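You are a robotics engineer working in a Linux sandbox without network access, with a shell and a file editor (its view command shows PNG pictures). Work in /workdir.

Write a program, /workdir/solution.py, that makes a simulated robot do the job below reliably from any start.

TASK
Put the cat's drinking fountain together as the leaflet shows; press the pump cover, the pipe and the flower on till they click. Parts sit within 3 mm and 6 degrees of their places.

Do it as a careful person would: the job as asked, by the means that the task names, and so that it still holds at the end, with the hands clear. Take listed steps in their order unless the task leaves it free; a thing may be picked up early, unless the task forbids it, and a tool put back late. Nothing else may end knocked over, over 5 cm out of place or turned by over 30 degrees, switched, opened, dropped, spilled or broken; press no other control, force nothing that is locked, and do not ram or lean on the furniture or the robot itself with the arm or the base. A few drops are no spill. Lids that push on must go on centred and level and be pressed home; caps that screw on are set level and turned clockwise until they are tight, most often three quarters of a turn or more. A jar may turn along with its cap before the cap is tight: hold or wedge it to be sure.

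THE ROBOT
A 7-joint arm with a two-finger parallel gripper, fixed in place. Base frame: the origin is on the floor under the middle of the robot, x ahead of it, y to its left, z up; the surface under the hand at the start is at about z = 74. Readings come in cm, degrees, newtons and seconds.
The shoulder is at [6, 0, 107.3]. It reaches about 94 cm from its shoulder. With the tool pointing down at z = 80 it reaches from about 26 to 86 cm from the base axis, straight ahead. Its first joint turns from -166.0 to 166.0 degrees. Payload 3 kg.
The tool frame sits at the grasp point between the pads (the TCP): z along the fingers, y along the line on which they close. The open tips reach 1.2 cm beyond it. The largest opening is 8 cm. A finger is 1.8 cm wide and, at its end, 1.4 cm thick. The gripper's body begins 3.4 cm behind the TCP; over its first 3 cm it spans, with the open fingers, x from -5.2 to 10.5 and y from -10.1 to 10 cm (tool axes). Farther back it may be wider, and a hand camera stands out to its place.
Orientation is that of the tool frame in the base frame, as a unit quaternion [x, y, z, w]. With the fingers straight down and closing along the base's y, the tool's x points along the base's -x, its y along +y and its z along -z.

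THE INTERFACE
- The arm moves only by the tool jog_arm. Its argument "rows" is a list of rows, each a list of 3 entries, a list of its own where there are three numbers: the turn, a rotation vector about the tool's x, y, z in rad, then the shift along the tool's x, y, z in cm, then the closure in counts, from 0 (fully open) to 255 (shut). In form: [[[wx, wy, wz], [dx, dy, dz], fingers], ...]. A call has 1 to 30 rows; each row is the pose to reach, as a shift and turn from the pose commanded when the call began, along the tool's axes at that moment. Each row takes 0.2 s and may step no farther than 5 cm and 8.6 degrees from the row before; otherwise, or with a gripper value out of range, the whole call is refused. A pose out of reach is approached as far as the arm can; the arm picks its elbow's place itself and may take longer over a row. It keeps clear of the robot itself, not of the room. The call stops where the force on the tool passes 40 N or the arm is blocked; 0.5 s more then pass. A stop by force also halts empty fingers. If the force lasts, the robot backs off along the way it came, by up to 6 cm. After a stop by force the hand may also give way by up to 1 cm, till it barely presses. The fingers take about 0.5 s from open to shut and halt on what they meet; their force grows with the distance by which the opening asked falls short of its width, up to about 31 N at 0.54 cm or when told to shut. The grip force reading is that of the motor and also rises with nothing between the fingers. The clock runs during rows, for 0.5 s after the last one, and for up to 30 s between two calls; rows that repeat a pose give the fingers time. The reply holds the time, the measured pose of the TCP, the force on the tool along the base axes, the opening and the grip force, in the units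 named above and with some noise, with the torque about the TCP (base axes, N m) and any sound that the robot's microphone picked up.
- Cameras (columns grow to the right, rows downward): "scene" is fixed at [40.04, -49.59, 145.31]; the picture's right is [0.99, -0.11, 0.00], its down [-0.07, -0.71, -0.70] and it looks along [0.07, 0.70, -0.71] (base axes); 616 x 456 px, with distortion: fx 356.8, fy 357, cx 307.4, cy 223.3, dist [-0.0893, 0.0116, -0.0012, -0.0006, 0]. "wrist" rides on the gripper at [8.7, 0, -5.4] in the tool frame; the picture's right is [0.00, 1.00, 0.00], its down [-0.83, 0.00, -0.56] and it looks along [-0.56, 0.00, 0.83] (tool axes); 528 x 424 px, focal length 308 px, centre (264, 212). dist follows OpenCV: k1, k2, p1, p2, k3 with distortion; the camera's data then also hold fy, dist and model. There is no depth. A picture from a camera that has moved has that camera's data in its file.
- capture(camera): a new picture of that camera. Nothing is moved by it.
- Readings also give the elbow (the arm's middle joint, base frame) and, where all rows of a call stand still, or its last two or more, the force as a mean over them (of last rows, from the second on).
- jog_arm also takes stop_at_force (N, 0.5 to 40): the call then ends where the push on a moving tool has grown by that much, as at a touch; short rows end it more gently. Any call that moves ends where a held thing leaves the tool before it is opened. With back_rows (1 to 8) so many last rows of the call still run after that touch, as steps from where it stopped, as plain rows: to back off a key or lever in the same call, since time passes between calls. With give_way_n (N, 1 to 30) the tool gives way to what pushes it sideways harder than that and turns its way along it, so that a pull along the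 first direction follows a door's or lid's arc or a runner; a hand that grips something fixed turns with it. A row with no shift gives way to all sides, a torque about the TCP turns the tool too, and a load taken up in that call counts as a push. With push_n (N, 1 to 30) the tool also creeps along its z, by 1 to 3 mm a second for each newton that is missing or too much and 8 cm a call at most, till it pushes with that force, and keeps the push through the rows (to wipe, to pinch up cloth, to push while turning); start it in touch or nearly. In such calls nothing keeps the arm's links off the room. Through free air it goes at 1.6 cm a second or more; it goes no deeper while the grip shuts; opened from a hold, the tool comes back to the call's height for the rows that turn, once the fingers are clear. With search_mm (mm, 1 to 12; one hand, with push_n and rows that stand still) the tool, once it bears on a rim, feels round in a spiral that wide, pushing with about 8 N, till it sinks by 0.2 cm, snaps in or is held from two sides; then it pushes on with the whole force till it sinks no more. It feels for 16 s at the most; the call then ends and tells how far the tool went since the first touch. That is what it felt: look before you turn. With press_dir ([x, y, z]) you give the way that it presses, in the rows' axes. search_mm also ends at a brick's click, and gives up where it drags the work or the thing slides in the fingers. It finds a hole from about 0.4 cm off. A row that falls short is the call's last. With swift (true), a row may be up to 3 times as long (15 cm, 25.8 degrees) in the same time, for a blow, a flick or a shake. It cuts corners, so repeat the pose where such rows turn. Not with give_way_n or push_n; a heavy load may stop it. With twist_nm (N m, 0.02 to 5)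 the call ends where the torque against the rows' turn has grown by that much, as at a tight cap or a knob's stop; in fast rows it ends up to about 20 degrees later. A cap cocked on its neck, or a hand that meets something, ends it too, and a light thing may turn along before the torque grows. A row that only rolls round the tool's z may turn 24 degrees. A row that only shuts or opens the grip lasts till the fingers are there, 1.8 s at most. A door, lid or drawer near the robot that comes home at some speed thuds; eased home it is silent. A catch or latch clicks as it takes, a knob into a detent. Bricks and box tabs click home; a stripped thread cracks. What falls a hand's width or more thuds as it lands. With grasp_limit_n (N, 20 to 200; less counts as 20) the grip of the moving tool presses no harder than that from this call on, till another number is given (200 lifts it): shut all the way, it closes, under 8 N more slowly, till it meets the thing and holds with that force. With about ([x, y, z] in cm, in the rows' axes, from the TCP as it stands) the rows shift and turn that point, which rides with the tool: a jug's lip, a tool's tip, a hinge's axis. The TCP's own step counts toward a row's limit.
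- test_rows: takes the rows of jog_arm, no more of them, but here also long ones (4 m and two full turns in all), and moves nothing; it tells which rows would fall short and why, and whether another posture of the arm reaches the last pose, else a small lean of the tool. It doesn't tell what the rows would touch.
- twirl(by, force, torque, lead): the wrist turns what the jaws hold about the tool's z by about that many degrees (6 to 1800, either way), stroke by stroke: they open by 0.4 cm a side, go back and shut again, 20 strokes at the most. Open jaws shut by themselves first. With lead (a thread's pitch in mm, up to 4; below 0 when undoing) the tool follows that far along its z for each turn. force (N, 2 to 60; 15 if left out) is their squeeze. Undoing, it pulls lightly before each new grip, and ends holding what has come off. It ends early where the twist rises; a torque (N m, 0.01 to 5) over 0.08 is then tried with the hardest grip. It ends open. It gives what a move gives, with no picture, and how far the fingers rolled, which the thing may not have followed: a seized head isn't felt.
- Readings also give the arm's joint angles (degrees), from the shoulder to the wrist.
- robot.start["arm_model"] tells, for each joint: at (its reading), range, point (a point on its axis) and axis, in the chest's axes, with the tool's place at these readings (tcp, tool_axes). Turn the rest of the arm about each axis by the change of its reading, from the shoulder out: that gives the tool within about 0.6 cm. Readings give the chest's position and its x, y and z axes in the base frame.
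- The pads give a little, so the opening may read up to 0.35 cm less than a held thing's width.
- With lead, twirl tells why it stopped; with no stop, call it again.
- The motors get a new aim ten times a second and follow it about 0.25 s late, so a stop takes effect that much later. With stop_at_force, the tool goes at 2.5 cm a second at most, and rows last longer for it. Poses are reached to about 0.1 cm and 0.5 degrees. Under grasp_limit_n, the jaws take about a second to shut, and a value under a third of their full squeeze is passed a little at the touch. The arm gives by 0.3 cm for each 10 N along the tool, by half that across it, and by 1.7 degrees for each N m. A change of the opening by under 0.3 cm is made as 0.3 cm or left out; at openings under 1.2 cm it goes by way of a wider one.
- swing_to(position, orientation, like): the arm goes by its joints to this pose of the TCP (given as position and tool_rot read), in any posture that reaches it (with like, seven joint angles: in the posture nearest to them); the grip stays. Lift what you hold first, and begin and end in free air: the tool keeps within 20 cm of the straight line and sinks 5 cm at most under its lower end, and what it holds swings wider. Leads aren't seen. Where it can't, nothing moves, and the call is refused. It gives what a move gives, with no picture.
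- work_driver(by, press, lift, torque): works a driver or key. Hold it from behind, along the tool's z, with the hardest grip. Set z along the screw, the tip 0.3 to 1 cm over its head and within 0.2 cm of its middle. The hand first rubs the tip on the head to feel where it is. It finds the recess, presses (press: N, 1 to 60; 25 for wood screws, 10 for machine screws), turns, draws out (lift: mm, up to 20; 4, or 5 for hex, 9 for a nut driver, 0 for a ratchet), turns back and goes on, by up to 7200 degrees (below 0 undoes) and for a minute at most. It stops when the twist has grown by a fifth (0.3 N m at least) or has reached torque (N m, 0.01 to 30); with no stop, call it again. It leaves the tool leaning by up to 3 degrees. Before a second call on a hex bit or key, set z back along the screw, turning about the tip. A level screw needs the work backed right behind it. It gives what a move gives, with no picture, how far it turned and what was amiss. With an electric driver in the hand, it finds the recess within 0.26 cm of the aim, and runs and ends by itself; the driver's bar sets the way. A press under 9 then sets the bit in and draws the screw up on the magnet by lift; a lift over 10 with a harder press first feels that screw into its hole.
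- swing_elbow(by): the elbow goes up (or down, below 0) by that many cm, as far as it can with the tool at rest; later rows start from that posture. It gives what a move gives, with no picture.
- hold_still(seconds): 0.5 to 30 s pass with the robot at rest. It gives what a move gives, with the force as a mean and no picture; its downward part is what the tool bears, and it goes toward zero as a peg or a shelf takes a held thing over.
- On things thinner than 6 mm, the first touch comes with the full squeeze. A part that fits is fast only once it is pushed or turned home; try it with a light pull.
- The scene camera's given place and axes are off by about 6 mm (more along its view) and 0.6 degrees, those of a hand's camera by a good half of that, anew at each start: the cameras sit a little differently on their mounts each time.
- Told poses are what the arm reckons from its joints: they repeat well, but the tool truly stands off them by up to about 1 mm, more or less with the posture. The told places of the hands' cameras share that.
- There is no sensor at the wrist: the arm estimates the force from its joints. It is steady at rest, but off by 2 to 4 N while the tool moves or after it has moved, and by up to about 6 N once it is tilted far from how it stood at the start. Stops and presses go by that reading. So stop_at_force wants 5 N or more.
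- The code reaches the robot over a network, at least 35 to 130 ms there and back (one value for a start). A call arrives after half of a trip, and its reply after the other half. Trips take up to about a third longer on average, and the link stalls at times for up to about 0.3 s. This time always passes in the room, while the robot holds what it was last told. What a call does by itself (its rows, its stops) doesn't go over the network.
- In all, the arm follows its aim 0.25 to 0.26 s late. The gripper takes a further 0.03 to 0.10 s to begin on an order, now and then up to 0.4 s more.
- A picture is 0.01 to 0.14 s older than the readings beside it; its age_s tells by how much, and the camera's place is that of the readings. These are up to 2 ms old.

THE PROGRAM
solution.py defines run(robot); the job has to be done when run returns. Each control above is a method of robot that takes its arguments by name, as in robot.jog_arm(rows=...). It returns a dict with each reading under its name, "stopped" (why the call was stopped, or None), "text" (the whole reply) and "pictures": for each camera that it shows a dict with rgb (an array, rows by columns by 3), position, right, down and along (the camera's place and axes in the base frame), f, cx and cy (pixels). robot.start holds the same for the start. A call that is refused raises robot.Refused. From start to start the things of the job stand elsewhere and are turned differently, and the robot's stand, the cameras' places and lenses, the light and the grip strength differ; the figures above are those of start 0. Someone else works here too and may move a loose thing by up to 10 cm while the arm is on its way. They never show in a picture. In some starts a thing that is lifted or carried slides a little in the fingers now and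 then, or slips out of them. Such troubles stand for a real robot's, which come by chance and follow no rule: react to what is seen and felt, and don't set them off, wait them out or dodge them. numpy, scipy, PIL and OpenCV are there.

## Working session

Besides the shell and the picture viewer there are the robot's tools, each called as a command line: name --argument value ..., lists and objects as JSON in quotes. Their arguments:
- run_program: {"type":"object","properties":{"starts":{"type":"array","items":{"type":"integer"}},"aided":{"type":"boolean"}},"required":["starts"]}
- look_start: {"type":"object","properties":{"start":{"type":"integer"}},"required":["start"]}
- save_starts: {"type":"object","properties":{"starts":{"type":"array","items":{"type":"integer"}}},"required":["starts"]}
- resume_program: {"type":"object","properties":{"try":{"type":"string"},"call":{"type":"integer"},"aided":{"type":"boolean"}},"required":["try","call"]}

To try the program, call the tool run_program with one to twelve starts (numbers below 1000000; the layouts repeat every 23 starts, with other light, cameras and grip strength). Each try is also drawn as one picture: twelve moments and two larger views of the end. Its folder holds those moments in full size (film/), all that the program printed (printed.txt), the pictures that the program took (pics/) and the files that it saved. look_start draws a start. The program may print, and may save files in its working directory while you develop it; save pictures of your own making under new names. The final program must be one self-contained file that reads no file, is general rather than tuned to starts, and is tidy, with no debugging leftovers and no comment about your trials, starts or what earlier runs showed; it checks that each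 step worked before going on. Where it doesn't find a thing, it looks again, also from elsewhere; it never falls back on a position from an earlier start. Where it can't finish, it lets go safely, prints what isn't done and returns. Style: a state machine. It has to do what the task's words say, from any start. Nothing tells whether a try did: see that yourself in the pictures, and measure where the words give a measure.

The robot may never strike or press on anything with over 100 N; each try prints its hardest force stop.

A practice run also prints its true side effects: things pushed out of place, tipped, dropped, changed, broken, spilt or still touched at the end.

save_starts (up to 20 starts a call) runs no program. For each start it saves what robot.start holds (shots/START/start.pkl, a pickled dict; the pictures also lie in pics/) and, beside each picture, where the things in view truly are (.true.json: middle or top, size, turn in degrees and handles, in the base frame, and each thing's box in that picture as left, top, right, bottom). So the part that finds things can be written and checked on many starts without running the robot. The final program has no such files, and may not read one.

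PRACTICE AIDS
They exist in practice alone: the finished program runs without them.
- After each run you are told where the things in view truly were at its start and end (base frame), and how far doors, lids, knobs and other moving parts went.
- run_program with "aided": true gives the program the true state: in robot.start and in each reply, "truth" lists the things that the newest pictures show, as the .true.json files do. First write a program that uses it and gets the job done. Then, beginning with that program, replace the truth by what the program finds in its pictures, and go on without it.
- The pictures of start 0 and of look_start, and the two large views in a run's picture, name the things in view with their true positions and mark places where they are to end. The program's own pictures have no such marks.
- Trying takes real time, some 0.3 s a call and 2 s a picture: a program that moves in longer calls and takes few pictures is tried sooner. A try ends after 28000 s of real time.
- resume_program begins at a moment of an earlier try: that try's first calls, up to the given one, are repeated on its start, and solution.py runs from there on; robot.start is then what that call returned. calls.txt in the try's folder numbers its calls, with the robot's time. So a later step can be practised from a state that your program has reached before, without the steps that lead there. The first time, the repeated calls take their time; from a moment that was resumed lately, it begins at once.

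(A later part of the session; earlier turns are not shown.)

```bash
cd /workdir; sed -n 380,700p src/e_job.py; cat src/z_dev.py; cat xa.py xb.py sm.sh
```

```text
        arm.rise(6.0, pace=2.0)

    def home(self):
        """Where the due part's foot is to end."""
        part = self.due
        base = self.world.poses[part.onto]
        if part.kind != 'filter':
            return at_height(base.p, TABLE + part.seat)
        wells = [base.apply([side * WELL_OFFSET, 0, 0]) for side in (1, -1)]
        filled = [self.world.poses[name].p for name in self.placed if kind_of(name) == 'filter']
        well = max(wells, key=lambda w: min([apart(w, p) for p in filled], default=radius(w)))
        return at_height(well, TABLE + part.seat)

    def aim(self, height):
        """The stance that holds the part level with its foot over its home, at a height over the table."""
        nominal = self.part.tips + TIP
        lean = bearing(-self.held.axis[[2, 0]])
        grip = self.held.apply(nominal * UP)
        if abs(lean) > 8 or abs(grip[0]) > 0.7 or not -0.35 < grip[2] < 0.5:
            raise Trouble('the part has slid in the fingers')
        return self.stance_for(at_height(self.home(), TABLE + height), self.seat_yaw, lean * (abs(lean) > 1.5))

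    def seat(self, clicks):
        """Lowers the part into its place, feeling for it if it catches on an edge."""
        part, arm = self.part, self.arm
        seat = self.aim(part.seat)
        limit = LOWEST_IN_BASIN + 0.04 * abs(seat.lean)
        bottom = max(seat.p[2] - 0.2, limit)
        enough = max(seat.p[2], limit) + (0.3 if part.clicks else 0.18)
        for force in (6.0, 9.0):
            if arm.pose.p[2] > enough:
                arm.lower(seat.at_height(bottom), force=force)
        for feel in ({}, {'search_mm': 3}):
            if arm.pose.p[2] > enough and arm.clicks == clicks:
                arm.hold(6, push_n=8, **feel)
                arm.lower(arm.stance.at_height(bottom))
        if arm.pose.p[2] > enough + 0.05 and arm.clicks == clicks:
            raise Trouble('the part does not go in')

    def slide_on(self):
        """Sets the squeezed ring on the cover and lets it spring back slowly, so that the fingers guide it down."""
        part, arm, shoulder = self.part, self.arm, self.aim(COVER_SHOULDER)
        if arm.lower(shoulder, pace=0.1) and arm.pose.p[2] > shoulder.p[2] + 0.5:
            raise Trouble('the part does not go on')
        gaps = part.width + 0.35 * np.arange(-7, 2)
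        for gap in gaps[:4]:
            arm.grip(gap)
        view = self.eye.look()
        ring = measure([self.unsquashed(view)], part.shape, Pose(at_height(self.home(), TABLE + COVER_SHOULDER)))
        if ring.support > 0.4:
            arm.settle(arm.stance.shifted((self.home() - ring.pose.p) * [1, 1, 0]))
        self.spring(gaps)

    def spring(self, gaps):
        for gap in gaps[4:]:
            self.arm.grip(gap)

    def press_home(self, clicks):
        for push in (20, 26, 30):
            if self.arm.clicks == clicks:
                self.arm.hold(10, push_n=push)
        if self.arm.clicks == clicks:
            self.arm.ease_off()
            self.arm.lower(self.arm.stance.shifted(-1.3 * UP), pace=0.06, force=32.0)
        if self.arm.clicks == clicks:
            raise Trouble('it does not click')

    # ------------------------------------------------------------ the states

    def on_survey(self):
        self.arm.grip(OPEN)
        self.arm.keep_elbow_up()
        self.arm.rise(SURVEY_HEIGHT - self.arm.pose.p[2])
        self.world, self.survey_views = World(), []
        for sweep in SWEEPS:
            self.survey_views += self.sweep(*sweep)
            if self.eye.white is None:
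                self.eye.learn_colours(self.survey_views)
            leaflet = find_leaflet(self.survey_views)
            if leaflet is not None:
                self.world.poses['leaflet'] = leaflet
            missing = self.take_stock(self.survey_views, ['basin'] + [part.name for part in PARTS])
            if not missing:
                break
        if 'dish' in missing or 'basin' in missing:
            raise Trouble('not found: ' + ', '.join(missing))
        return State.CALIBRATE

    def on_calibrate(self):
        dish, views = self.world.poses['dish'], []
        over = Stance(at_height(dish.p, TABLE + 11.0), azimuth(dish.p))
        high = over.shifted(7 * UP)
        turned = [[replace(over, yaw=over.yaw + twist).shifted(h * UP) for h in (0, 3, 6)] for twist in (-85, 0, 90)]
        for options in ([high.shifted(5 * heading(over.yaw)), high], *turned):
            self.travel(self.roomiest(options))
            views.append(self.eye.look())
        change, dish = self.eye.calibrate(views, dish)
        for view in self.survey_views:
            view.camera = view.camera * change
        for name, pose in list(self.world.poses.items()):
            nearest = min(self.survey_views, key=lambda v: abs(azimuth(v.tool.p) - azimuth(pose.p)))
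            views, spread = (self.survey_views, 0.0) if name == 'leaflet' else ([nearest], 1.2)
            fit = measure(views, from_afar(kind_of(name)), pose, spread=spread)
            if fit.support > 0.4:
                self.world.poses[name] = fit.pose
        self.world.poses['dish'] = dish
        if 'pipe' in self.world.poses:
            self.find_stand(self.survey_views, self.world.poses['pipe'].p)
        self.spots = find_table(self.survey_views, [pose.p for pose in self.world.poses.values()])
        self.eye.memory = [*self.survey_views, self.look_at_basin()]
        return State.NEXT

    def on_next(self):
        if len(self.placed) == len(PARTS):
            return State.FINISH
        self.part, self.last_place = self.due, None
        self.setbacks = self.approaches = 0
        return State.APPROACH

    def on_search(self):
        """Looks for a lost part in the basin if it was lost there, round its last place, then over the whole table."""
        part, near, tried = self.part, self.last_place, []
        self.arm.spread(OPEN)
        sides = (0.0, 90.0) if near is not None and apart(near, self.world.poses['basin'].p) < 13 else ()
        views = chain(() if near is None else self.views_of(at_height(near, TABLE), 30.0, 3),
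                      *(self.sweep(*sweep) for sweep in SWEEPS))
        for view, of_basin in chain(((self.look_at_basin(side), True) for side in sides), ((v, False) for v in views)):
            pose, level = None, TABLE
            if of_basin and part is self.due:
                if not part.clicks and self.at_home(view, Pose(self.home()), 0.55) is not None:
                    self.world.poses[part.name] = Pose(self.home())
                    return State.CHECK
                pose, level = self.perched(view), self.world.floor(self.world.poses['basin'].apply([5, 0, 0]))[2]
            pose = pose or self.follow_up(view, level, tried)
            if pose is not None:
                self.world.poses[part.name] = pose
                return State.APPROACH
        self.setbacks += 2
        raise Trouble('the part is nowhere to be seen')

    def on_approach(self):
        """Chooses a grasp and measures the part from right above it."""
        part = self.part
        if part.name not in self.world.poses:
            return State.SEARCH
        self.approaches += 1
        if self.approaches > APPROACHES:
            raise Trouble('the part cannot be taken upright')
        others, pose = self.world.without(part.name), self.world.poses[part.name]
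        self.last_place = pose.p
        grasp = plan_grasp(others, part, pose)
        if grasp is None and part is self.due:
            self.part = self.in_the_way() or part
            if self.part is not part:
                return State.APPROACH
        grasp = grasp or plan_drag(others, part, pose)
        if grasp is None:
            del self.world.poses[part.name]
            raise Trouble('the hand cannot get at the part')
        self.arm.spread(OPEN)
        self.travel(grasp.stance.shifted(LOOK_HEIGHT * UP))
        pose = self.locate(self.eye.look(), grasp.pose)
        if pose is None:
            del self.world.poses[part.name]
            return State.SEARCH
        self.world.poses[part.name] = pose
        shift = pose.apply(part.shape.middle) - grasp.pose.apply(part.shape.middle)
        if np.linalg.norm(shift) > 0.6 or pose.turned_from(grasp.pose) > 6:
            return State.APPROACH
        self.grasp = replace(grasp, stance=grasp.stance.shifted(shift), pose=pose)
        return State.GRASP if grasp.drag is None else State.DRAG

    def on_drag(self):
        arm, stance, drag = self.arm, self.grasp.stance, self.grasp.drag
        arm.grip(0.0)
        arm.move(stance.shifted(1.5 * UP))
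        arm.lower(stance.shifted(-1.0 * UP), force=5.0)
        way = [arm.pose.shifted(share * drag) for share in np.linspace(0, 1, 24)]
        arm.jog(way, push_n=6, press_dir=arm.pose.rot.inv().apply(-UP).tolist())
        arm.rise(3.0)
        self.world.poses[self.part.name] = self.grasp.pose.shifted(drag)
        return State.APPROACH

    def on_grasp(self):
        part, arm, grasp = self.part, self.arm, self.grasp
        del self.world.poses[part.name]
        arm.spread(grasp.opening)
        arm.move(grasp.stance.shifted(3.5 * UP))
        if arm.lower(grasp.stance, pace=0.5, force=8.0):
            raise Trouble('the fingers met something on the way down')
        arm.settle(grasp.stance)
        view, pose = self.eye.look(), grasp.pose
        if self.in_sight(view, pose):
            fit = measure([view], part.shape, pose, (0.03, 0.1, 0.001), 0.2, self.blockers(view))
            if fit.support < 0.35:
                raise Trouble('the part is no longer between the fingers')
            pose = fit.pose
        if part.soft and apart(pose.p, self.world.poses['basin'].p) < 4:
            arm.grip(grasp.width + 0.2)   # squeezed flat, the ring would clamp the cover
            arm.grip(grasp.width - 0.3)
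            arm.rise(1.8, pace=0.6)
        arm.grip(0.0)
        if not (0.8 if grasp.regrasps or part.soft else grasp.width - 0.6) < arm.gap < grasp.width + 0.3:
            raise Trouble(f'the fingers closed to {arm.gap:.1f} cm')
        self.held, self.depth_error = squared(view.tool.inv() * pose, part.shape), np.zeros(3)
        arm.rise(2.2, pace=1.0)
        self.check_hold(self.eye.look())
        return State.SET_DOWN if grasp.regrasps or part is not self.due else State.CARRY

    def on_set_down(self):
        self.put_down()
        self.part = self.due
        if self.seat_yaw is not None:
            self.seat_yaw = None
            self.arm.spread(OPEN)
            self.look_at_basin()
        return State.APPROACH

    def on_carry(self):
        """Brings the part over its home and sees that the basin is still there, unless the part hides it."""
        part, home = self.part, self.home()
        twists = [0, 20, -20, 45, -45, 90, -90]
        if part.kind == 'filter':
            twists = wrap(self.world.poses['tray'].yaw - azimuth(home), 180) + np.array([0, 180])
        foot = at_height(home, TABLE + max(part.entry, 7.8) + 2.0)
        hover = self.roomiest([self.stance_for(foot, azimuth(home) + twist, 0.0) for twist in twists])
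        self.seat_yaw = hover.yaw
        self.carry_low(hover.p)
        self.travel(hover)
        view = self.eye.look()
        self.check_hold(view)
        shift = np.zeros(3) if part.wide else self.basin_shift(view)
        if shift is None:
            raise Trouble('the basin has been moved')
        if np.linalg.norm(shift[:2]) > 0.2:
            self.move_basin(shift)
        return State.INSERT

    def on_insert(self):
        part, arm, clicks = self.part, self.arm, self.arm.clicks
        entry = self.aim(part.entry + 0.7)
        arm.move(entry.at_height(arm.pose.p[2]), CARRY_PACE)
        if arm.lower(entry, pace=0.5, force=8.0):
            raise Trouble('the part met something on the way down')
        self.check_hold(self.eye.look())
        arm.settle(self.aim(part.entry + 0.4))
        if part.soft:
            self.slide_on()
        else:
            self.seat(clicks)
        if part.clicks:
            self.press_home(clicks)
        self.let_go(min(OPEN, part.width + 1.0))
        self.world.poses[part.name] = Pose(self.home(), turn('z', self.world.poses[part.name].yaw))
        self.seat_yaw = None
        arm.rise(4.0, pace=2.0)
        arm.spread(OPEN)
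        return State.CHECK

    def on_check(self):
        """Sees that the part sits in its place, and measures what the next one goes on."""
        part, poses = self.part, self.world.poses
        view = self.look_at_basin()
        pose = self.at_home(view, poses[part.name], 0.4)
        if pose is None:
            self.last_place = poses.pop(part.name).p
            raise Trouble('the part is not in its place')
        poses[part.name] = pose
        if part.kind == 'dish':
            pipe = measure([view], SHAPES['pipe'], poses['pipe'], FLAT, 0.25, self.blockers(view, 'pipe'))
            poses['pipe'] = pipe.pose if pipe.support > 0.5 else poses['pipe']
        self.placed.append(part.name)
        self.eye.memory.append(self.look_at_basin() if part.kind == 'tray' else view)
        return State.NEXT

    def on_recover(self):
        """Backs away upwards; then puts down what is held, or goes for the part again."""
        arm = self.arm
        if self.spots is None:
            return State.SURVEY
        if self.held is not None and arm.gap < 0.6:
            self.held, self.last_place = None, arm.pose.p
        if self.held is None and 0.6 < arm.gap and arm.counts > arm.counts_for(arm.gap) + 3:
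            arm.grip(min(OPEN, arm.gap + 1.2))
        arm.ease_off()
        over_basin = apart(arm.pose.p, self.world.poses['basin'].p) < 10
        arm.rise(max(2.0, (CRUISE if over_basin else TABLE + 10) - arm.pose.p[2]), pace=2.0)
        if self.held is not None:
            return State.SET_DOWN
        self.part = self.due
        return State.APPROACH

    def on_finish(self):
        """Lets go of what is held, on a free place or else right where it is, and takes the hand away."""
        arm = self.arm
        if self.held is not None and arm.gap > 0.6:
            try:
                self.put_down()
            except Trouble:
                arm.lower(arm.stance.at_height(lowest_tcp(round(arm.stance.lean))), pace=0.4)
                self.let_go(min(OPEN, arm.gap + 1.2))
        arm.rise(max(2.0, CRUISE + 8 - arm.pose.p[2]))
        return None


def run(robot):
    Job(robot).run()


# ======================= development harness (not part of the final program)
import pickle, time, traceback, sys
np.set_printoptions(precision=2, suppress=True, linewidth=200)
LOG = []
CAP = 900
import builtins
_F = []
NOTES = []
def print(*a, **k):
    if not _F: _F.append(open('dev.txt', 'w'))
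    builtins.print(*a, file=_F[0], flush=True)
    if sys._getframe(1).f_code.co_name == 'run' and not str(a[0]).startswith('corr'): NOTES.append(f'#{JOB[0].arm.robot.n} ' + ' '.join(map(str, a))[-160:])
_KIND = {'spout': 'flower'}
class _Spy:
    def __init__(s, robot):
< truncated lines 325-365 >
...ook = Eye.look
def look(self):
    v = _look(self); spy = self.arm.robot; v.truth = spy.truth; v.n = spy.n
    job = JOB[0]
    LOG.append(('view', v.n, dict(rgb=v.rgb, cam=(v.camera.p, v.camera.rot.as_quat()), tool=(v.tool.p, v.tool.rot.as_quat()), f=v.focal, c=v.centre, gap=v.gap, white=v.white, hue=v.table_hue, truth=v.truth,
        world={k: (p.p, p.rot.as_quat()) for k, p in job.world.poses.items()}, held=None if job.held is None else (job.held.p, job.held.rot.as_quat()), step=job.part.name, state=STATE[0])))
    return v
Eye.look = look
JOB = [None]; STATE = [None]
def _wrap(name):
    f = getattr(Job, name)
    def g(self):
        STATE[0] = name
        a = self.arm
        print(f"{name} {self.part.name} #{a.robot.n} t{a.reading['time_s']:.0f} cpu{time.process_time():.0f}" + (f" grasp {self.grasp.stance.polar} n{self.grasp.regrasps}" if name == 'on_grasp' else ''))
        LOG.append(('state', name, a.robot.n, _snapshot(self)))
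        return f(self)
    setattr(Job, name, g)
def _pack(p): return None if p is None else (p.p, p.rot.as_quat())
def _snapshot(j):
    return dict(world={k: _pack(p) for k, p in j.world.poses.items()}, held=_pack(j.held), placed=list(j.placed), mount=_pack(j.eye.mount), corr=_pack(j.eye.correction), white=j.eye.white, hue=j.eye.table_hue, counts=j.arm.counts)
for _n in [n for n in vars(Job) if n.startswith('on_')]: _wrap(_n)
def run(robot):
    JOB[0] = job = Job(_Spy(robot))
    try:
        job.run()
    except Exception:
        print(traceback.format_exc())
    finally:
        print('corr', job.eye.correction.p, np.degrees(job.eye.correction.rot.as_rotvec()), 'white', job.eye.white, job.eye.table_hue)
        for e in LOG:
            if e[0] == 'view': e[2]['rgb'] = cv2.imencode('.png', e[2]['rgb'])[1]
        pickle.dump(LOG, open('log.pkl', 'wb'))
        builtins.print(' | '.join(NOTES))

_S = pickle.loads(b'\x80\x04\x95r\x14\x00\x00\x00\x00\x00\x00}\x94(\x8c\x05world\x94}\x94(\x8c\x07leaflet\x94\x8c\x16numpy._core.multiarray\x94\x8c\x0c_reconstruct\x94\x93\x94\x8c\x05numpy\x94\x8c\x07ndarray\x94\x93\x94K\x00\x85\x94C\x01b\x94\x87\x94R\x94(K\x01K\x03\x85\x94h\x07\x8c\x05dtype\x94\x93\x94\x8c\x02f8\x94\x89\x88\x87\x94R\x94(K\x03\x8c\x01<\x94NNNJ\xff\xff\xff\xffJ\xff\xff\xff\xffK\x00t\x94b\x89C\x18\xf43\nL5YQ@t\x80\xa5tvb5@\x89\x1d)\x96\x00\x80R@\x94t\x94bh\x06h\tK\x00\x85\x94h\x0b\x87\x94R\x94(K\x01K\x04\x85\x94h\x13\x89C \xe6\x03\xf8\t\xd5\xd9S\xbe\xb2a\x16&.\x0fu\xbe\x1f4\xd7\xe0\x14\\\xe4\xbf\xa6j\x0f\x91\r\xb0\xe8?\x94t\x94b\x86\x94\x8c\x05basin\x94h\x06h\tK\x00\x85\x94h\x0b\x87\x94R\x94(K\x01K\x03\x85\x94h\x13\x89C\x18\x92<\xd8`\xc0\x8eL@\xc0\xa4\xa1\xbe\x14`,@\xac\xf6\xacy\xff\x7fR@\x94t\x94bh\x06h\tK\x00\x85\x94h\x0b\x87\x94R\x94(K\x01K\x04\x85\x94h\x13\x89C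 \xc7\xfc\xe2qisa\xbe\xbeK\x11l\x87\xb5m\xbe\'Gx\xfas|\xb1=\xee\xff\xff\xff\xff\xff\xef?\x94t\x94b\x86\x94\x8c\x04ring\x94h\x06h\tK\x00\x85\x94h\x0b\x87\x94R\x94(K\x01K\x03\x85\x94h\x13\x89C\x18/\x08K\xc8+aI@\xf7AYW\x85\xabN@W\xd4\xda\xfe\xff\x7fR@\x94t\x94bh\x06h\tK\x00\x85\x94h\x0b\x87\x94R\x94(K\x01K\x04\x85\x94h\x13\x89C \xc0\x85Y\t\xf0\xdd1\xbe\xc2D\x80\x1c\x94\xf2\x10>$\xfa\xa9\xbe\xea\xe9X=\x00\x00\x00\x00\x00\x00\xf0?\x94t\x94b\x86\x94\x8c\x04pipe\x94h\x06h\tK\x00\x85\x94h\x0b\x87\x94R\x94(K\x01K\x03\x85\x94h\x13\x89C\x18\xbfp\xf8\xf2~aM@w%\xc3Y]tJ@\xfd\xb6\xecqf\xa6R@\x94t\x94bh\x06h\tK\x00\x85\x94h\x0b\x87\x94R\x94(K\x01K\x04\x85\x94h\x13\x89C ]\xbe\x82}{\xfe%\xbeO\xec\xb5\x07*\xb6Q>\xf12\xa0<\xc7GV\xbd\xff\xff\xff\xff\xff\xff\xef?\x94t\x94b\x86\x94\x8c\x04tray\x94h\x06h\tK\x00\x85\x94h\x0b\x87\x94R\x94(K\x01K\x03\x85\x94h\x13\x89C\x18\xc7\xc4\xa2\xd4\x08<J@R>\xafh\x06\x9d\x1d\xc0$\xf7G \x01\x80R@\x94t\x94bh\x06h\tK\x00\x85\x94h\x0b\x87\x94R\x94(K\x01K\x04\x85\x94h\x13\x89C \x88\xe2c\xe6\x89\x84Z\xbe_\xa8oW\xffqL\xbe\xfe\x1a\xba\xb2\xeb\xf6\xc5\xbd\xfd\xff\xff\xff\xff\xff\xef?\x94t\x94b\x86\x94\x8c\x08filter 1\x94h\x06h\tK\x00\x85\x94h\x0b\x87\x94R\x94(K\x01K\x03\x85\x94h\x13\x89C\x18\xf9\xde\xd9<\x13{S@\xe2\xdf\x9c\xd9\xef\x9e!\xc0q\xeb\x87\xf7\xff\x7fR@\x94t\x94bh\x06h\tK\x00\x85\x94h\x0b\x87\x94R\x94(K\x01K\x04\x85\x94h\x13\x89C \xdb\xec\x1c\xab`\xbb\n\xbe%x9\x9e\x93\xea%>I\xf3\xcc\xb6Jds=\x00\x00\x00\x00\x00\x00\xf0?\x94t\x94b\x86\x94\x8c\x08filter 2\x94h\x06h\tK\x00\x85\x94h\x0b\x87\x94R\x94(K\x01K\x03\x85\x94h\x13\x89C\x18\x8eC>N\xf7\xc5P@\x82\t\xc7\xa7]\xb3%\xc0\x96\xfaE\x02\x00\x80R@\x94t\x94bh\x06h\tK\x00\x85\x94h\x0b\x87\x94R\x94(K\x01K\x04\x85\x94h\x13\x89C )\\\xa9\xfd\x9f\x04\xb8=tXRz\xb3\xcd\xcd\xbd\xba\xdb\x03@X\xaaR\xbd\x00\x00\x00\x00\x00\x00\xf0?\x94t\x94b\x86\x94\x8c\x04dish\x94h\x06h\tK\x00\x85\x94h\x0b\x87\x94R\x94(K\x01K\x03\x85\x94h\x13\x89C\x18\xec\x98P\x94\x83qJ@\xfa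 K\x93Q\xc2A@\x86\x1f<\xf7\xff\x7fR@\x94t\x94bh\x06h\tK\x00\x85\x94h\x0b\x87\x94R\x94(K\x01K\x04\x85\x94h\x13\x89C \x00\x00\x00\x00\x00\x00\x00\x00\x00\x00\x00\x00\x00\x00\x00\x00\xcd\xac\x88BA\xb0\xbc?P\xe2\xf5\xeae\xcc\xef?\x94t\x94b\x86\x94\x8c\x06flower\x94h\x06h\tK\x00\x85\x94h\x0b\x87\x94R\x94(K\x01K\x03\x85\x94h\x13\x89C\x18cr\x00\n\xd0\xe0K@\x99\xd1\xc5I\\E6\xc0\xf1\xa5!\x0f\x00\x80R@\x94t\x94bh\x06h\tK\x00\x85\x94h\x0b\x87\x94R\x94(K\x01K\x04\x85\x94h\x13\x89C \xa0\xa1f\xa9\xa6\xea\x1e\xbe\x14\x95\x88\xeekR2\xbe\x95c\xbe\xe0\xac\n\xc9?\x99Cy\xe5\xb2a\xef?\x94t\x94b\x86\x94\x8c\x05stand\x94h\x06h\tK\x00\x85\x94h\x0b\x87\x94R\x94(K\x01K\x03\x85\x94h\x13\x89C\x18\x06\xaa\xb4\xe70rK@1g\xf8\x1f\xa4\xe2I@\x00\x00\x00\x00\x00\x80R@\x94t\x94bh\x06h\tK\x00\x85\x94h\x0b\x87\x94R\x94(K\x01K\x04\x85\x94h\x13\x89C \x00\x00\x00\x00\x00\x00\x00\x00\x00\x00\x00\x00\x00\x00\x00\x00\x97n_\x88\x1f\x9c\xbe?\xbd~7\x9e:\xc5\xef?\x94t\x94b\x86\x94\x8c\x04pump\x94h\x06h\tK\x00\x85\x94h\x0b\x87\x94R\x94(K\x01K\x03\x85\x94h\x13\x89C\x18b\xf3\xd5Xl\x8eL@\nB\x07\x05va,@6\x98\x0c\xccf\xa6R@\x94t\x94bh\x06h\tK\x00\x85\x94h\x0b\x87\x94R\x94(K\x01K\x04\x85\x94h\x13\x89C /\x19|o\x1d\xdf\x1e>\xaf\x8bQ\xb7\xbbN%>qZ\xccVm\x86\xd7\xbf\xb9\x95\x11\x91~\xc2\xed?\x94t\x94b\x86\x94\x8c\x08impeller\x94h\x06h\tK\x00\x85\x94h\x0b\x87\x94R\x94(K\x01K\x03\x85\x94h\x13\x89C\x18\x0b\xc8\x14\xb8\x03\x97L@GK\xa7^\x19`,@\xd8\r\x9e\xa0f\xe6R@\x94t\x94bh\x06h\tK\x00\x85\x94h\x0b\x87\x94R\x94(K\x01K\x04\x85\x94h\x13\x89C \xd8G\xc1\xb2\x1cC5>\x91h\xa1\xe0\xe1,\x1e\xbeJ~\xe4\xe1\xd1\x01\xe0?\xca<\xc0\xd9m\xb5\xeb?\x94t\x94b\x86\x94\x8c\x05cover\x94h\x06h\tK\x00\x85\x94h\x0b\x87\x94R\x94(K\x01K\x03\x85\x94h\x13\x89C\x18B\xcbW\x0e0\x96L@\\\xff\xf1f[f,@\x0b\xcd\x8f\xa2\x99YS@\x94t\x94bh\x06h\tK\x00\x85\x94h\x0b\x87\x94R\x94(K\x01K\x04\x85\x94h\x13\x89C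 \x1b\xccN;\xe6=D>\x8c\xf2\xab\xc1[\xca(>\x0f\x0f\xe0\xc0\xec\x0e\xd1?Fzf|\xa7\xd7\xee?\x94t\x94b\x86\x94u\x8c\x04held\x94N\x8c\x06placed\x94]\x94(h\x9dh\xabh\xb9e\x8c\x05mount\x94h\x06h\tK\x00\x85\x94h\x0b\x87\x94R\x94(K\x01K\x03\x85\x94h\x13\x89C\x18\xb0\xbc\xbb\x9ctE!@\xda\x94fP\x0e\xd1\x94\xbf\x9e\xe3\xd6\xf9\xea\xf0\x14\xc0\x94t\x94bh\x06h\tK\x00\x85\x94h\x0b\x87\x94R\x94(K\x01K\x04\x85\x94h\x13\x89C \x90NAS(\xaf\xca?H\x83}\xb8|\xac\xca?\x8c\x7f\x98\xc6}\xa0\xe5\xbf]\xcd\x8a\xc2\x03\x9e\xe5\xbf\x94t\x94b\x86\x94\x8c\x04corr\x94h\x06h\tK\x00\x85\x94h\x0b\x87\x94R\x94(K\x01K\x03\x85\x94h\x13\x89C\x18\xb3j\xe7>\xdf7\xa5\xbf{\x8f\xdcW\x19\x9f\xaf?\xbd\xf4\xbb\xf3\xa6f\xe2?\x94t\x94bh\x06h\tK\x00\x85\x94h\x0b\x87\x94R\x94(K\x01K\x04\x85\x94h\x13\x89C \xd2\x05\xbc\xc7\tkU?\x1b\x15YE\xa0\xa0h\xbf\xa6x\x93\x85\xae\x1eE\xbfW\x15\xb3K\xf4\xff\xef?\x94t\x94b\x86\x94\x8c\x05white\x94h\x06h\tK\x00\x85\x94h\x0b\x87\x94R\x94(K\x01K\x02\x85\x94h\x10\x8c\x02f4\x94\x89\x88\x87\x94R\x94(K\x03h\x14NNNJ\xff\xff\xff\xffJ\xff\xff\xff\xffK\x00t\x94b\x89C\x08\x00\xe8\xa5\xbc\x00\xa8\xec\xba\x94t\x94b\x8c\x03hue\x94h\x06h\tK\x00\x85\x94h\x0b\x87\x94R\x94(K\x01K\x02\x85\x94h\xed\x89C\x08PL\x94>(S\xc9\xbe\x94t\x94b\x8c\x06counts\x94K\x00\x8c\x05spots\x94h\x06h\tK\x00\x85\x94h\x0b\x87\x94R\x94(K\x01M\xdf\x03K\x03\x86\x94h\x10\x8c\x02i1\x94\x89\x88\x87\x94R\x94(K\x03\x8c\x01|\x94NNNJ\xff\xff\xff\xffJ\xff\xff\xff\xffK\x00t\x94b\x89B\x9d\x0b\x00\x00.\xd2J0\xd2J2\xd2J4\xd2J6\xd2J8\xd2J:\xd2J<\xd2J>\xd2J.\xd4J0\xd4J2\xd4J4\xd4J6\xd4J8\xd4J:\xd4J<\xd4J>\xd4J@\xd4J.\xd6J0\xd6J2\xd6J4\xd6J6\xd6J8\xd6J:\xd6J<\xd6J>\xd6J@\xd6JB\xd6J,\xd8J.\xd8J0\xd8J2\xd8J4\xd8J6\xd8J8\xd8J:\xd8J<\xd8J>\xd8J@\xd8JB\xd8JD\xd8JF\xd8J,\xdaJ.\xdaJ0\xdaJ2\xdaJ4\xdaJ6\xdaJ8\xdaJ:\xdaJ<\xdaJ>\xdaJ@\xdaJB\xdaJD\xdaJF\xdaJH\xdaJ,\xdcJ.\xdcJ0\xdcJ2\xdcJ4\xdcJ6\xdcJ8\xdcJ:\xdcJ<\xdcJ>\xdcJ@\xdcJB\xdcJD\xdcJF\xdcJH\xdcJJ\xdcJ,\xdeJ.\xdeJ0\xdeJ2\xdeJ4\xdeJ6\xdeJ8\xdeJ:\xdeJ<\xdeJ>\xdeJ@\xdeJB\xdeJD\xdeJF\xdeJH\xdeJJ\xdeJ,\xe0J.\xe0J0\xe0J2\xe0J4\xe0J6\xe0J8\xe0J:\xe0J<\xe0J>\xe0J@\xe0JB\xe0JD\xe0JF\xe0JH\xe0JJ\xe0JL\xe0J*\xe2J,\xe2J.\xe2J0\xe2J2\xe2J4\xe2J6\xe2J8\xe2J:\xe2J<\xe2J>\xe2J@\xe2JB\xe2JD\xe2JF\xe2JH\xe2JJ\xe2JL\xe2J*\xe4J,\xe4J.\xe4J0\xe4J2\xe4J4\xe4J6\xe4J8\xe4J:\xe4J<\xe4J>\xe4J@\xe4JB\xe4JD\xe4JF\xe4JH\xe4JJ\xe4JL\xe4J*\xe6J,\xe6J.\xe6J0\xe6J2\xe6J4\xe6J6\xe6J8\xe6J:\xe6J<\xe6J>\xe6J@\xe6JB\xe6JD\xe6JF\xe6J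H\xe6JJ\xe6JL\xe6JN\xe6J*\xe8J,\xe8J.\xe8J0\xe8J2\xe8J4\xe8J6\xe8J8\xe8J:\xe8J<\xe8J>\xe8J@\xe8JB\xe8JD\xe8JF\xe8JH\xe8JJ\xe8JL\xe8JN\xe8J*\xeaJ,\xeaJ.\xeaJ0\xeaJ2\xeaJ4\xeaJ6\xeaJ8\xeaJ:\xeaJ<\xeaJ>\xeaJ@\xeaJB\xeaJD\xeaJF\xeaJH\xeaJJ\xeaJL\xeaJN\xeaJ(\xecJ*\xecJ,\xecJ.\xecJ0\xecJ2\xecJ4\xecJ6\xecJ8\xecJ:\xecJ<\xecJ>\xecJ@\xecJB\xecJD\xecJF\xecJH\xecJJ\xecJL\xecJN\xecJP\xecJ*\xeeJ,\xeeJ.\xeeJ0\xeeJ2\xeeJ4\xeeJ6\xeeJ8\xeeJ:\xeeJ<\xeeJ>\xeeJ@\xeeJB\xeeJD\xeeJF\xeeJH\xeeJJ\xeeJL\xeeJN\xeeJP\xeeJ*\xf0J,\xf0J.\xf0J0\xf0J2\xf0J4\xf0J6\xf0J8\xf0J:\xf0J<\xf0J>\xf0J@\xf0JB\xf0JD\xf0JF\xf0JH\xf0JJ\xf0JL\xf0JN\xf0JP\xf0J,\xf2J.\xf2J0\xf2J2\xf2J4\xf2J6\xf2J8\xf2J:\xf2J<\xf2J>\xf2J@\xf2JB\xf2JD\xf2JF\xf2JH\xf2JJ\xf2JL\xf2JN\xf2JP\xf2J2\xf4J4\xf4J6\xf4J8\xf4J:\xf4J<\xf4J>\xf4J@\xf4JB\xf4JD\xf4JF\xf4JH\xf4JJ\xf4JL\xf4JN\xf4JP\xf4JR\xf4J4\xf6J6\xf6J8\xf6J:\xf6J<\xf6J>\xf6J@\xf6JB\xf6JD\xf6JF\xf6JH\xf6JJ\xf6JL\xf6JN\xf6JP\xf6JR\xf6J4\xf8J6\xf8J8\xf8J:\xf8J<\xf8J>\xf8J@\xf8JB\xf8JD\xf8JF\xf8JH\xf8JJ\xf8JL\xf8JN\xf8JP\xf8J4\xfaJ6\xfaJ8\xfaJ:\xfaJ<\xfaJ>\xfaJ@\xfaJB\xfaJD\xfaJF\xfaJH\xfaJJ\xfaJL\xfaJN\xfaJP\xfaJ4\xfcJ6\xfcJ8\xfcJ:\xfcJ<\xfcJ>\xfcJ@\xfcJB\xfcJD\xfcJF\xfcJH\xfcJJ\xfcJL\xfcJN\xfcJP\xfcJ4\xfeJ6\xfeJ8\xfeJ:\xfeJ<\xfeJ>\xfeJ@\xfeJB\xfeJD\xfeJF\xfeJH\xfeJJ\xfeJL\xfeJN\xfeJ4\x00J6\x00J8\x00J:\x00J<\x00J>\x00J@\x00JB\x00JD\x00JF\x00JH\x00JJ\x00JL\x00J2\x02J4\x02J6\x02J8\x02J:\x02J<\x02J>\x02J@\x02JB\x02JD\x02JF\x02JH\x02JJ\x02JL\x02J0\x04J2\x04J4\x04J6\x04J8\x04J:\x04J<\x04J>\x04J@\x04JB\x04JD\x04JF\x04JH\x04JJ\x04JL\x04J2\x06J4\x06J6\x06J8\x06J:\x06J<\x06J>\x06J@\x06JB\x06JD\x06JF\x06JH\x06JJ\x06JL\x06J2\x08J4\x08J6\x08J8\x08J:\x08J<\x08J>\x08J@\x08JB\x08JD\x08JF\x08JH\x08JJ\x08JL\x08J2\nJ4\nJ6\nJ8\nJ:\nJ<\nJ>\nJ@\nJB\nJD\nJF\nJH\nJJ\nJL\nJ2\x0cJ4\x0cJ6\x0cJ8\x0cJ:\x0cJ<\x0cJ>\x0cJ@\x0cJB\x0cJD\x0cJF\x0cJH\x0cJJ\x0cJ0\x0eJ2\x0eJ4\x0eJ6\x0eJ8\x0eJ:\x0eJ<\x0eJ>\x0eJ@\x0eJB\x0eJD\x0eJF\x0eJH\x0eJJ\x0eJ.\x10J0\x10J2\x10J4\x10J6\x10J8\x10J:\x10J<\x10J>\x10J@\x10JB\x10JD\x10JF\x10JH\x10JJ\x10J.\x12J0\x12J2\x12J4\x12J6\x12J8\x12J:\x12J<\x12J>\x12J@\x12JB\x12JD\x12JF\x12JH\x12JJ\x12J,\x14J.\x14J0\x14J2\x14J4\x14J6\x14J8\x14J:\x14J<\x14J>\x14J@\x14JB\x14JD\x14JF\x14JH\x14JJ\x14J(\x16J*\x16J,\x16J.\x16J0\x16J2\x16J4\x16J6\x16J8\x16J:\x16J<\x16J>\x16J@\x16JB\x16JD\x16JF\x16JH\x16JJ\x16J&\x18J(\x18J*\x18J,\x18J.\x18J0\x18J2\x18J4\x18J6\x18J8\x18J:\x18J<\x18J>\x18J@\x18JB\x18JD\x1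8JF\x18JH\x18JJ\x18J$\x1aJ&\x1aJ(\x1aJ*\x1aJ,\x1aJ.\x1aJ0\x1aJ2\x1aJ4\x1aJ6\x1aJ8\x1aJ:\x1aJ<\x1aJ>\x1aJ@\x1aJB\x1aJD\x1aJF\x1aJH\x1aJ"\x1cJ$\x1cJ&\x1cJ(\x1cJ*\x1cJ,\x1cJ.\x1cJ0\x1cJ2\x1cJ4\x1cJ6\x1cJ8\x1cJ:\x1cJ<\x1cJ>\x1cJ@\x1cJB\x1cJD\x1cJF\x1cJH\x1cJ \x1eJ"\x1eJ$\x1eJ&\x1eJ(\x1eJ*\x1eJ,\x1eJ.\x1eJ0\x1eJ2\x1eJ4\x1eJ6\x1eJ8\x1eJ:\x1eJ<\x1eJ>\x1eJ@\x1eJB\x1eJD\x1eJF\x1eJH\x1eJ\x1e J  J" J$ J& J( J* J, J. J0 J2 J4 J6 J8 J: J< J> J@ JB JD JF JH J\x1c"J\x1e"J "J""J$"J&"J("J*"J,"J."J0"J2"J4"J6"J8"J:"J<"J>"J@"JB"JD"JF"JH"J\x1c$J\x1e$J $J"$J$$J&$J($J*$J,$J.$J0$J2$J4$J6$J8$J:$J<$J>$J@$JB$JD$JF$JH$J\x1c&J\x1e&J &J"&J$&J&&J(&J*&J,&J.&J0&J2&J4&J6&J8&J:&J<&J>&J@&JB&JD&JF&JH&J\x1c(J\x1e(J (J"(J$(J&(J((J*(J,(J.(J0(J2(J4(J6(J8(J:(J<(J>(J@(JB(JD(JF(J\x1c*J\x1e*J *J"*J$*J&*J(*J**J,*J.*J0*J2*J4*J6*J8*J:*J<*J>*J@*JB*JD*JF*J\x1a,J\x1c,J\x1e,J ,J",J$,J&,J(,J*,J,,J.,J0,J2,J4,J6,J8,J:,J<,J>,J@,JB,JD,J\x1a.J\x1c.J\x1e.J .J".J$.J&.J(.J*.J,.J..J0.J2.J4.J6.J8.J:.J<.J>.J@.JB.J\x1a0J\x1c0J\x1e0J 0J"0J$0J&0J(0J*0J,0J.0J00J20J40J60J80J:0J<0J>0J@0JB0J\x1a2J\x1c2J\x1e2J 2J"2J$2J&2J(2J*2J,2J.2J02J22J42J62J82J:2J<2J>2J@2J\x1a4J\x1c4J\x1e4J 4J"4J$4J&4J(4J*4J,4J.4J04J24J44J64J84J:4J<4J>4J\x186J\x1a6J\x1c6J\x1e6J 6J"6J$6J&6J(6J*6J,6J.6J06J26J46J66J86J:6J<6J\x188J\x1a8J\x1c8J\x1e8J 8J"8J$8J&8J(8J*8J,8J.8J08J28J48J68J88J:8J\x18:J\x1a:J\x1c:J\x1e:J :J":J$:J&:J(:J*:J,:J.:J0:J2:J4:J6:J8:J\x18<J\x1a<J\x1c<J\x1e<J <J"<J$<J&<J(<J*<J,<J.<J0<J2<J4<J6<J\x18>J\x1a>J\x1c>J\x1e>J >J">J$>J&>J(>J*>J,>J.>J0>J2>J\x16@J\x18@J\x1a@J\x1c@J\x1e@J @J"@J$@J&@J(@J*@J,@J.@J0@J\x16BJ\x18BJ\x1aBJ\x1cBJ\x1eBJ BJ"BJ$BJ&BJ(BJ*BJ,BJ\x16DJ\x18DJ\x1aDJ\x1cDJ\x1eDJ DJ"DJ$DJ&DJ(DJ*DJ\x1eFJ FJ"FJ$FJ&FJ\x94t\x94bu.')
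def _P(t): return None if t is None else Pose(np.array(t[0]), Rot.from_quat(t[1]))
def _restore(j):
    j.world = World({k: _P(p) for k, p in _S['world'].items()}); j.placed = list(_S['placed']); j.spots = list(_S['spots'].astype(float))
    j.eye.mount = _P(_S['mount']); j.eye.told_mounts = [0] * 10; j.eye.correction = _P(_S['corr']); j.eye.white = _S['white']; j.eye.table_hue = _S['hue']
    j.arm.counts = _S['counts']; j.eye.memory = [j.look_at_basin()]
    return State.NEXT
Job.on_survey = _restore
CAP = 420
ROW = []
def show(self):
    v = self.eye.look(); r, c = ([t for t in v.truth if k in t['name']] for k in ('ring', 'cover'))
    if r: ROW.append(f"g{v.gap:.2f} t{r[0]['tilt']} {np.round(v.tool.rot.inv().apply(np.subtract(r[0]['centre'], at_height(self.home(), 80.4))), 1).tolist()}".replace(', ', ','))
    return v
def spring(self, gaps):
    name, ex, ey = TRIALS.pop(0) if TRIALS else ('V0', 0, 0); arm = self.arm; s = arm.stance
    at = lambda y, z=0.0, x=0.0: s.shifted(s.pose.rot.apply([ex + x, ey + y, z]))
    arm.settle(at(0)); v = show(self)
    f = _measure([self.unsquashed(v)], self.part.shape, Pose(at_height(self.home(), 79.3)))
    ROW.append(f'seen {v.tool.rot.inv().apply(f.pose.p - self.home())[:2]} {f.support:.2f}')
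    globals()[name](self, arm, at, gaps[4:]); show(self)
    print('TRIAL', name, ex, ey, ' | '.join(ROW)); ROW[:] = []
Job.spring = spring
def V0(self, arm, at, gaps):
    for g in gaps: arm.grip(g); show(self)
def V2(self, arm, at, gaps):
    arm.lower(at(0, 1.0), pace=0.1, force=12); show(self)
    for g in gaps[:-1]: arm.grip(g); show(self)
    for y in (-0.25, 0.25, 0): arm.lower(at(y, 1.0), pace=0.05); show(self)
    arm.grip(gaps[-1])
_next = Job.on_next
Job.on_next = lambda self: State.FINISH if 'ring' in self.placed else _next(self)
#!/bin/bash
./seg.sh ${1:-$(ls runs | tail -1)} 0 1000 | grep -v "basin_shift\|recognise\|fit_from\|on_find\|saf: 8\|at_home\|^on_[acinrs]\|\] on_grasp\|'by'" | head -${2:-50}
```

```bash
cd /workdir; cat ed.py; sed -n 17,58p src/z_dev.py | cut -c1-260; cat seg.sh
```

```text
def sub(f, a, b):
    p=f'/workdir/src/{f}.py'; s=open(p).read()
    assert s.count(a)==1, (s.count(a), a)
    open(p,'w').write(s.replace(a,b))
def block(f, start, end, b):
    p=f'/workdir/src/{f}.py'; s=open(p).read()
    assert s.count(start)==1, (s.count(start), start)
    i=s.index(start); j=s.index(end,i+len(start))
    open(p,'w').write(s[:i]+b+s[j:])
    def __init__(s, robot):
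        s.r = robot; s.start = robot.start; s.Refused = robot.Refused; s.n = 0; s.truth = robot.start.get('truth', [])
    def __getattr__(s, name):
        f = getattr(s.r, name)
        def g(**kw):
            if s.n > CAP: raise RuntimeError('call cap')
            r = f(**kw); s.n += 1
            if name == 'capture': s.truth = r.get('truth', []); s.pic = s.n
            skip = ('time_s','position','tool_rot','ft_force','torque','finger_gap','finger_force','joint angles','elbow','chest position','chest axes',"joints allow a turn about the tool's z of",'mean force','truth')
            ex = [l[:150] for l in r['text'].split('\n') if l.split(':')[0] not in skip and name != 'capture']
            opts = {k: v for k, v in kw.items() if k != 'rows'}
            if ex or r['stopped'] or (name == 'jog_arm' and opts):
                print(f"    #{s.n} t{r['time_s']:.0f} {opts} {r['position']} F{r['ft_force']} gap {r['finger_gap']} {r['finger_force']} {ex}")
            return r
        return g
_measure = measure
def measure(views, shape, guess, *a, **k):
    fit = _measure(views, shape, guess, *a, **k)
    who = sys._getframe(1).f_code.co_name
    if who not in ('sightings', 'find_leaflet', 'calibrate', 'on_calibrate', 'confirm', '<genexpr>', 'perched'): _note(who, views, shape, guess, fit)
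    return fit
_confirm = confirm
def confirm(view, shape, guess, *a):
    fit = _confirm(view, shape, guess, *a)
    if sys._getframe(1).f_code.co_name == 'locate': _note('on_find', [view], shape, guess, fit)
    return fit
_recognise = recognise
def recognise(view, shape, place, *a):
    fit = _recognise(view, shape, place, *a); _note('recognise', [view], shape, Pose(place), fit); return fit
def _note(who, views, shape, guess, fit):
    if not hasattr(views[0], 'n'): views[0].n, views[0].truth = JOB[0].arm.robot.pic, JOB[0].arm.robot.truth
    k = next((k for k, v in SHAPES.items() if v.solids is shape.solids), '?')
    T = [t for t in getattr(views[0], 'truth', []) if _KIND.get(t['name'].split()[-1], t['name'].split()[-1]) == k]
    tx = ''
    if T:
        t = min(T, key=lambda t: apart(t['centre'], fit.pose.p))
        h = max(getattr(s, 'high') if isinstance(s, Tube) else s.high[2] for s in shape.solids)
        tx = f"err {fit.pose.apply(h / 2 * UP) - t['centre']} ttilt {t['tilt']}"
    loc = views[0].tool.inv() * fit.pose
    print(f"  [{views[0].n}] {who} {k} sup {fit.support:.2f} d {fit.pose.p - guess.p} tilt {fit.pose.tilt:.1f} tool {loc.p} {tx}")
    LOG.append(('fit', who, k, views[0].n, (guess.p, guess.rot.as_quat()), (fit.pose.p, fit.pose.rot.as_quat()), fit.support))
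_look = Eye.look
#!/bin/bash
# seg.sh run from to
python - "$@" <<'P'
import sys,re
run,a,b=sys.argv[1],int(sys.argv[2]),int(sys.argv[3]); n=0
for l in open(f'/workdir/runs/{run}/dev.txt'):
    m=re.search(r'#(\d+)|^\s+\[(\d+)\]',l)
    if m: n=int(m.group(1) or m.group(2))
    l=l.replace("the force on the tool changed by as much as was asked","FORCE").replace("'stop_at_force'","saf"); l=re.sub(r"; the commanded.*| cpu\d+","",l); l=re.sub(r' +',' ',l)
    if a<=n<=b: print(l.rstrip()[:(400 if "TRIAL" in l else 170)])
P
```

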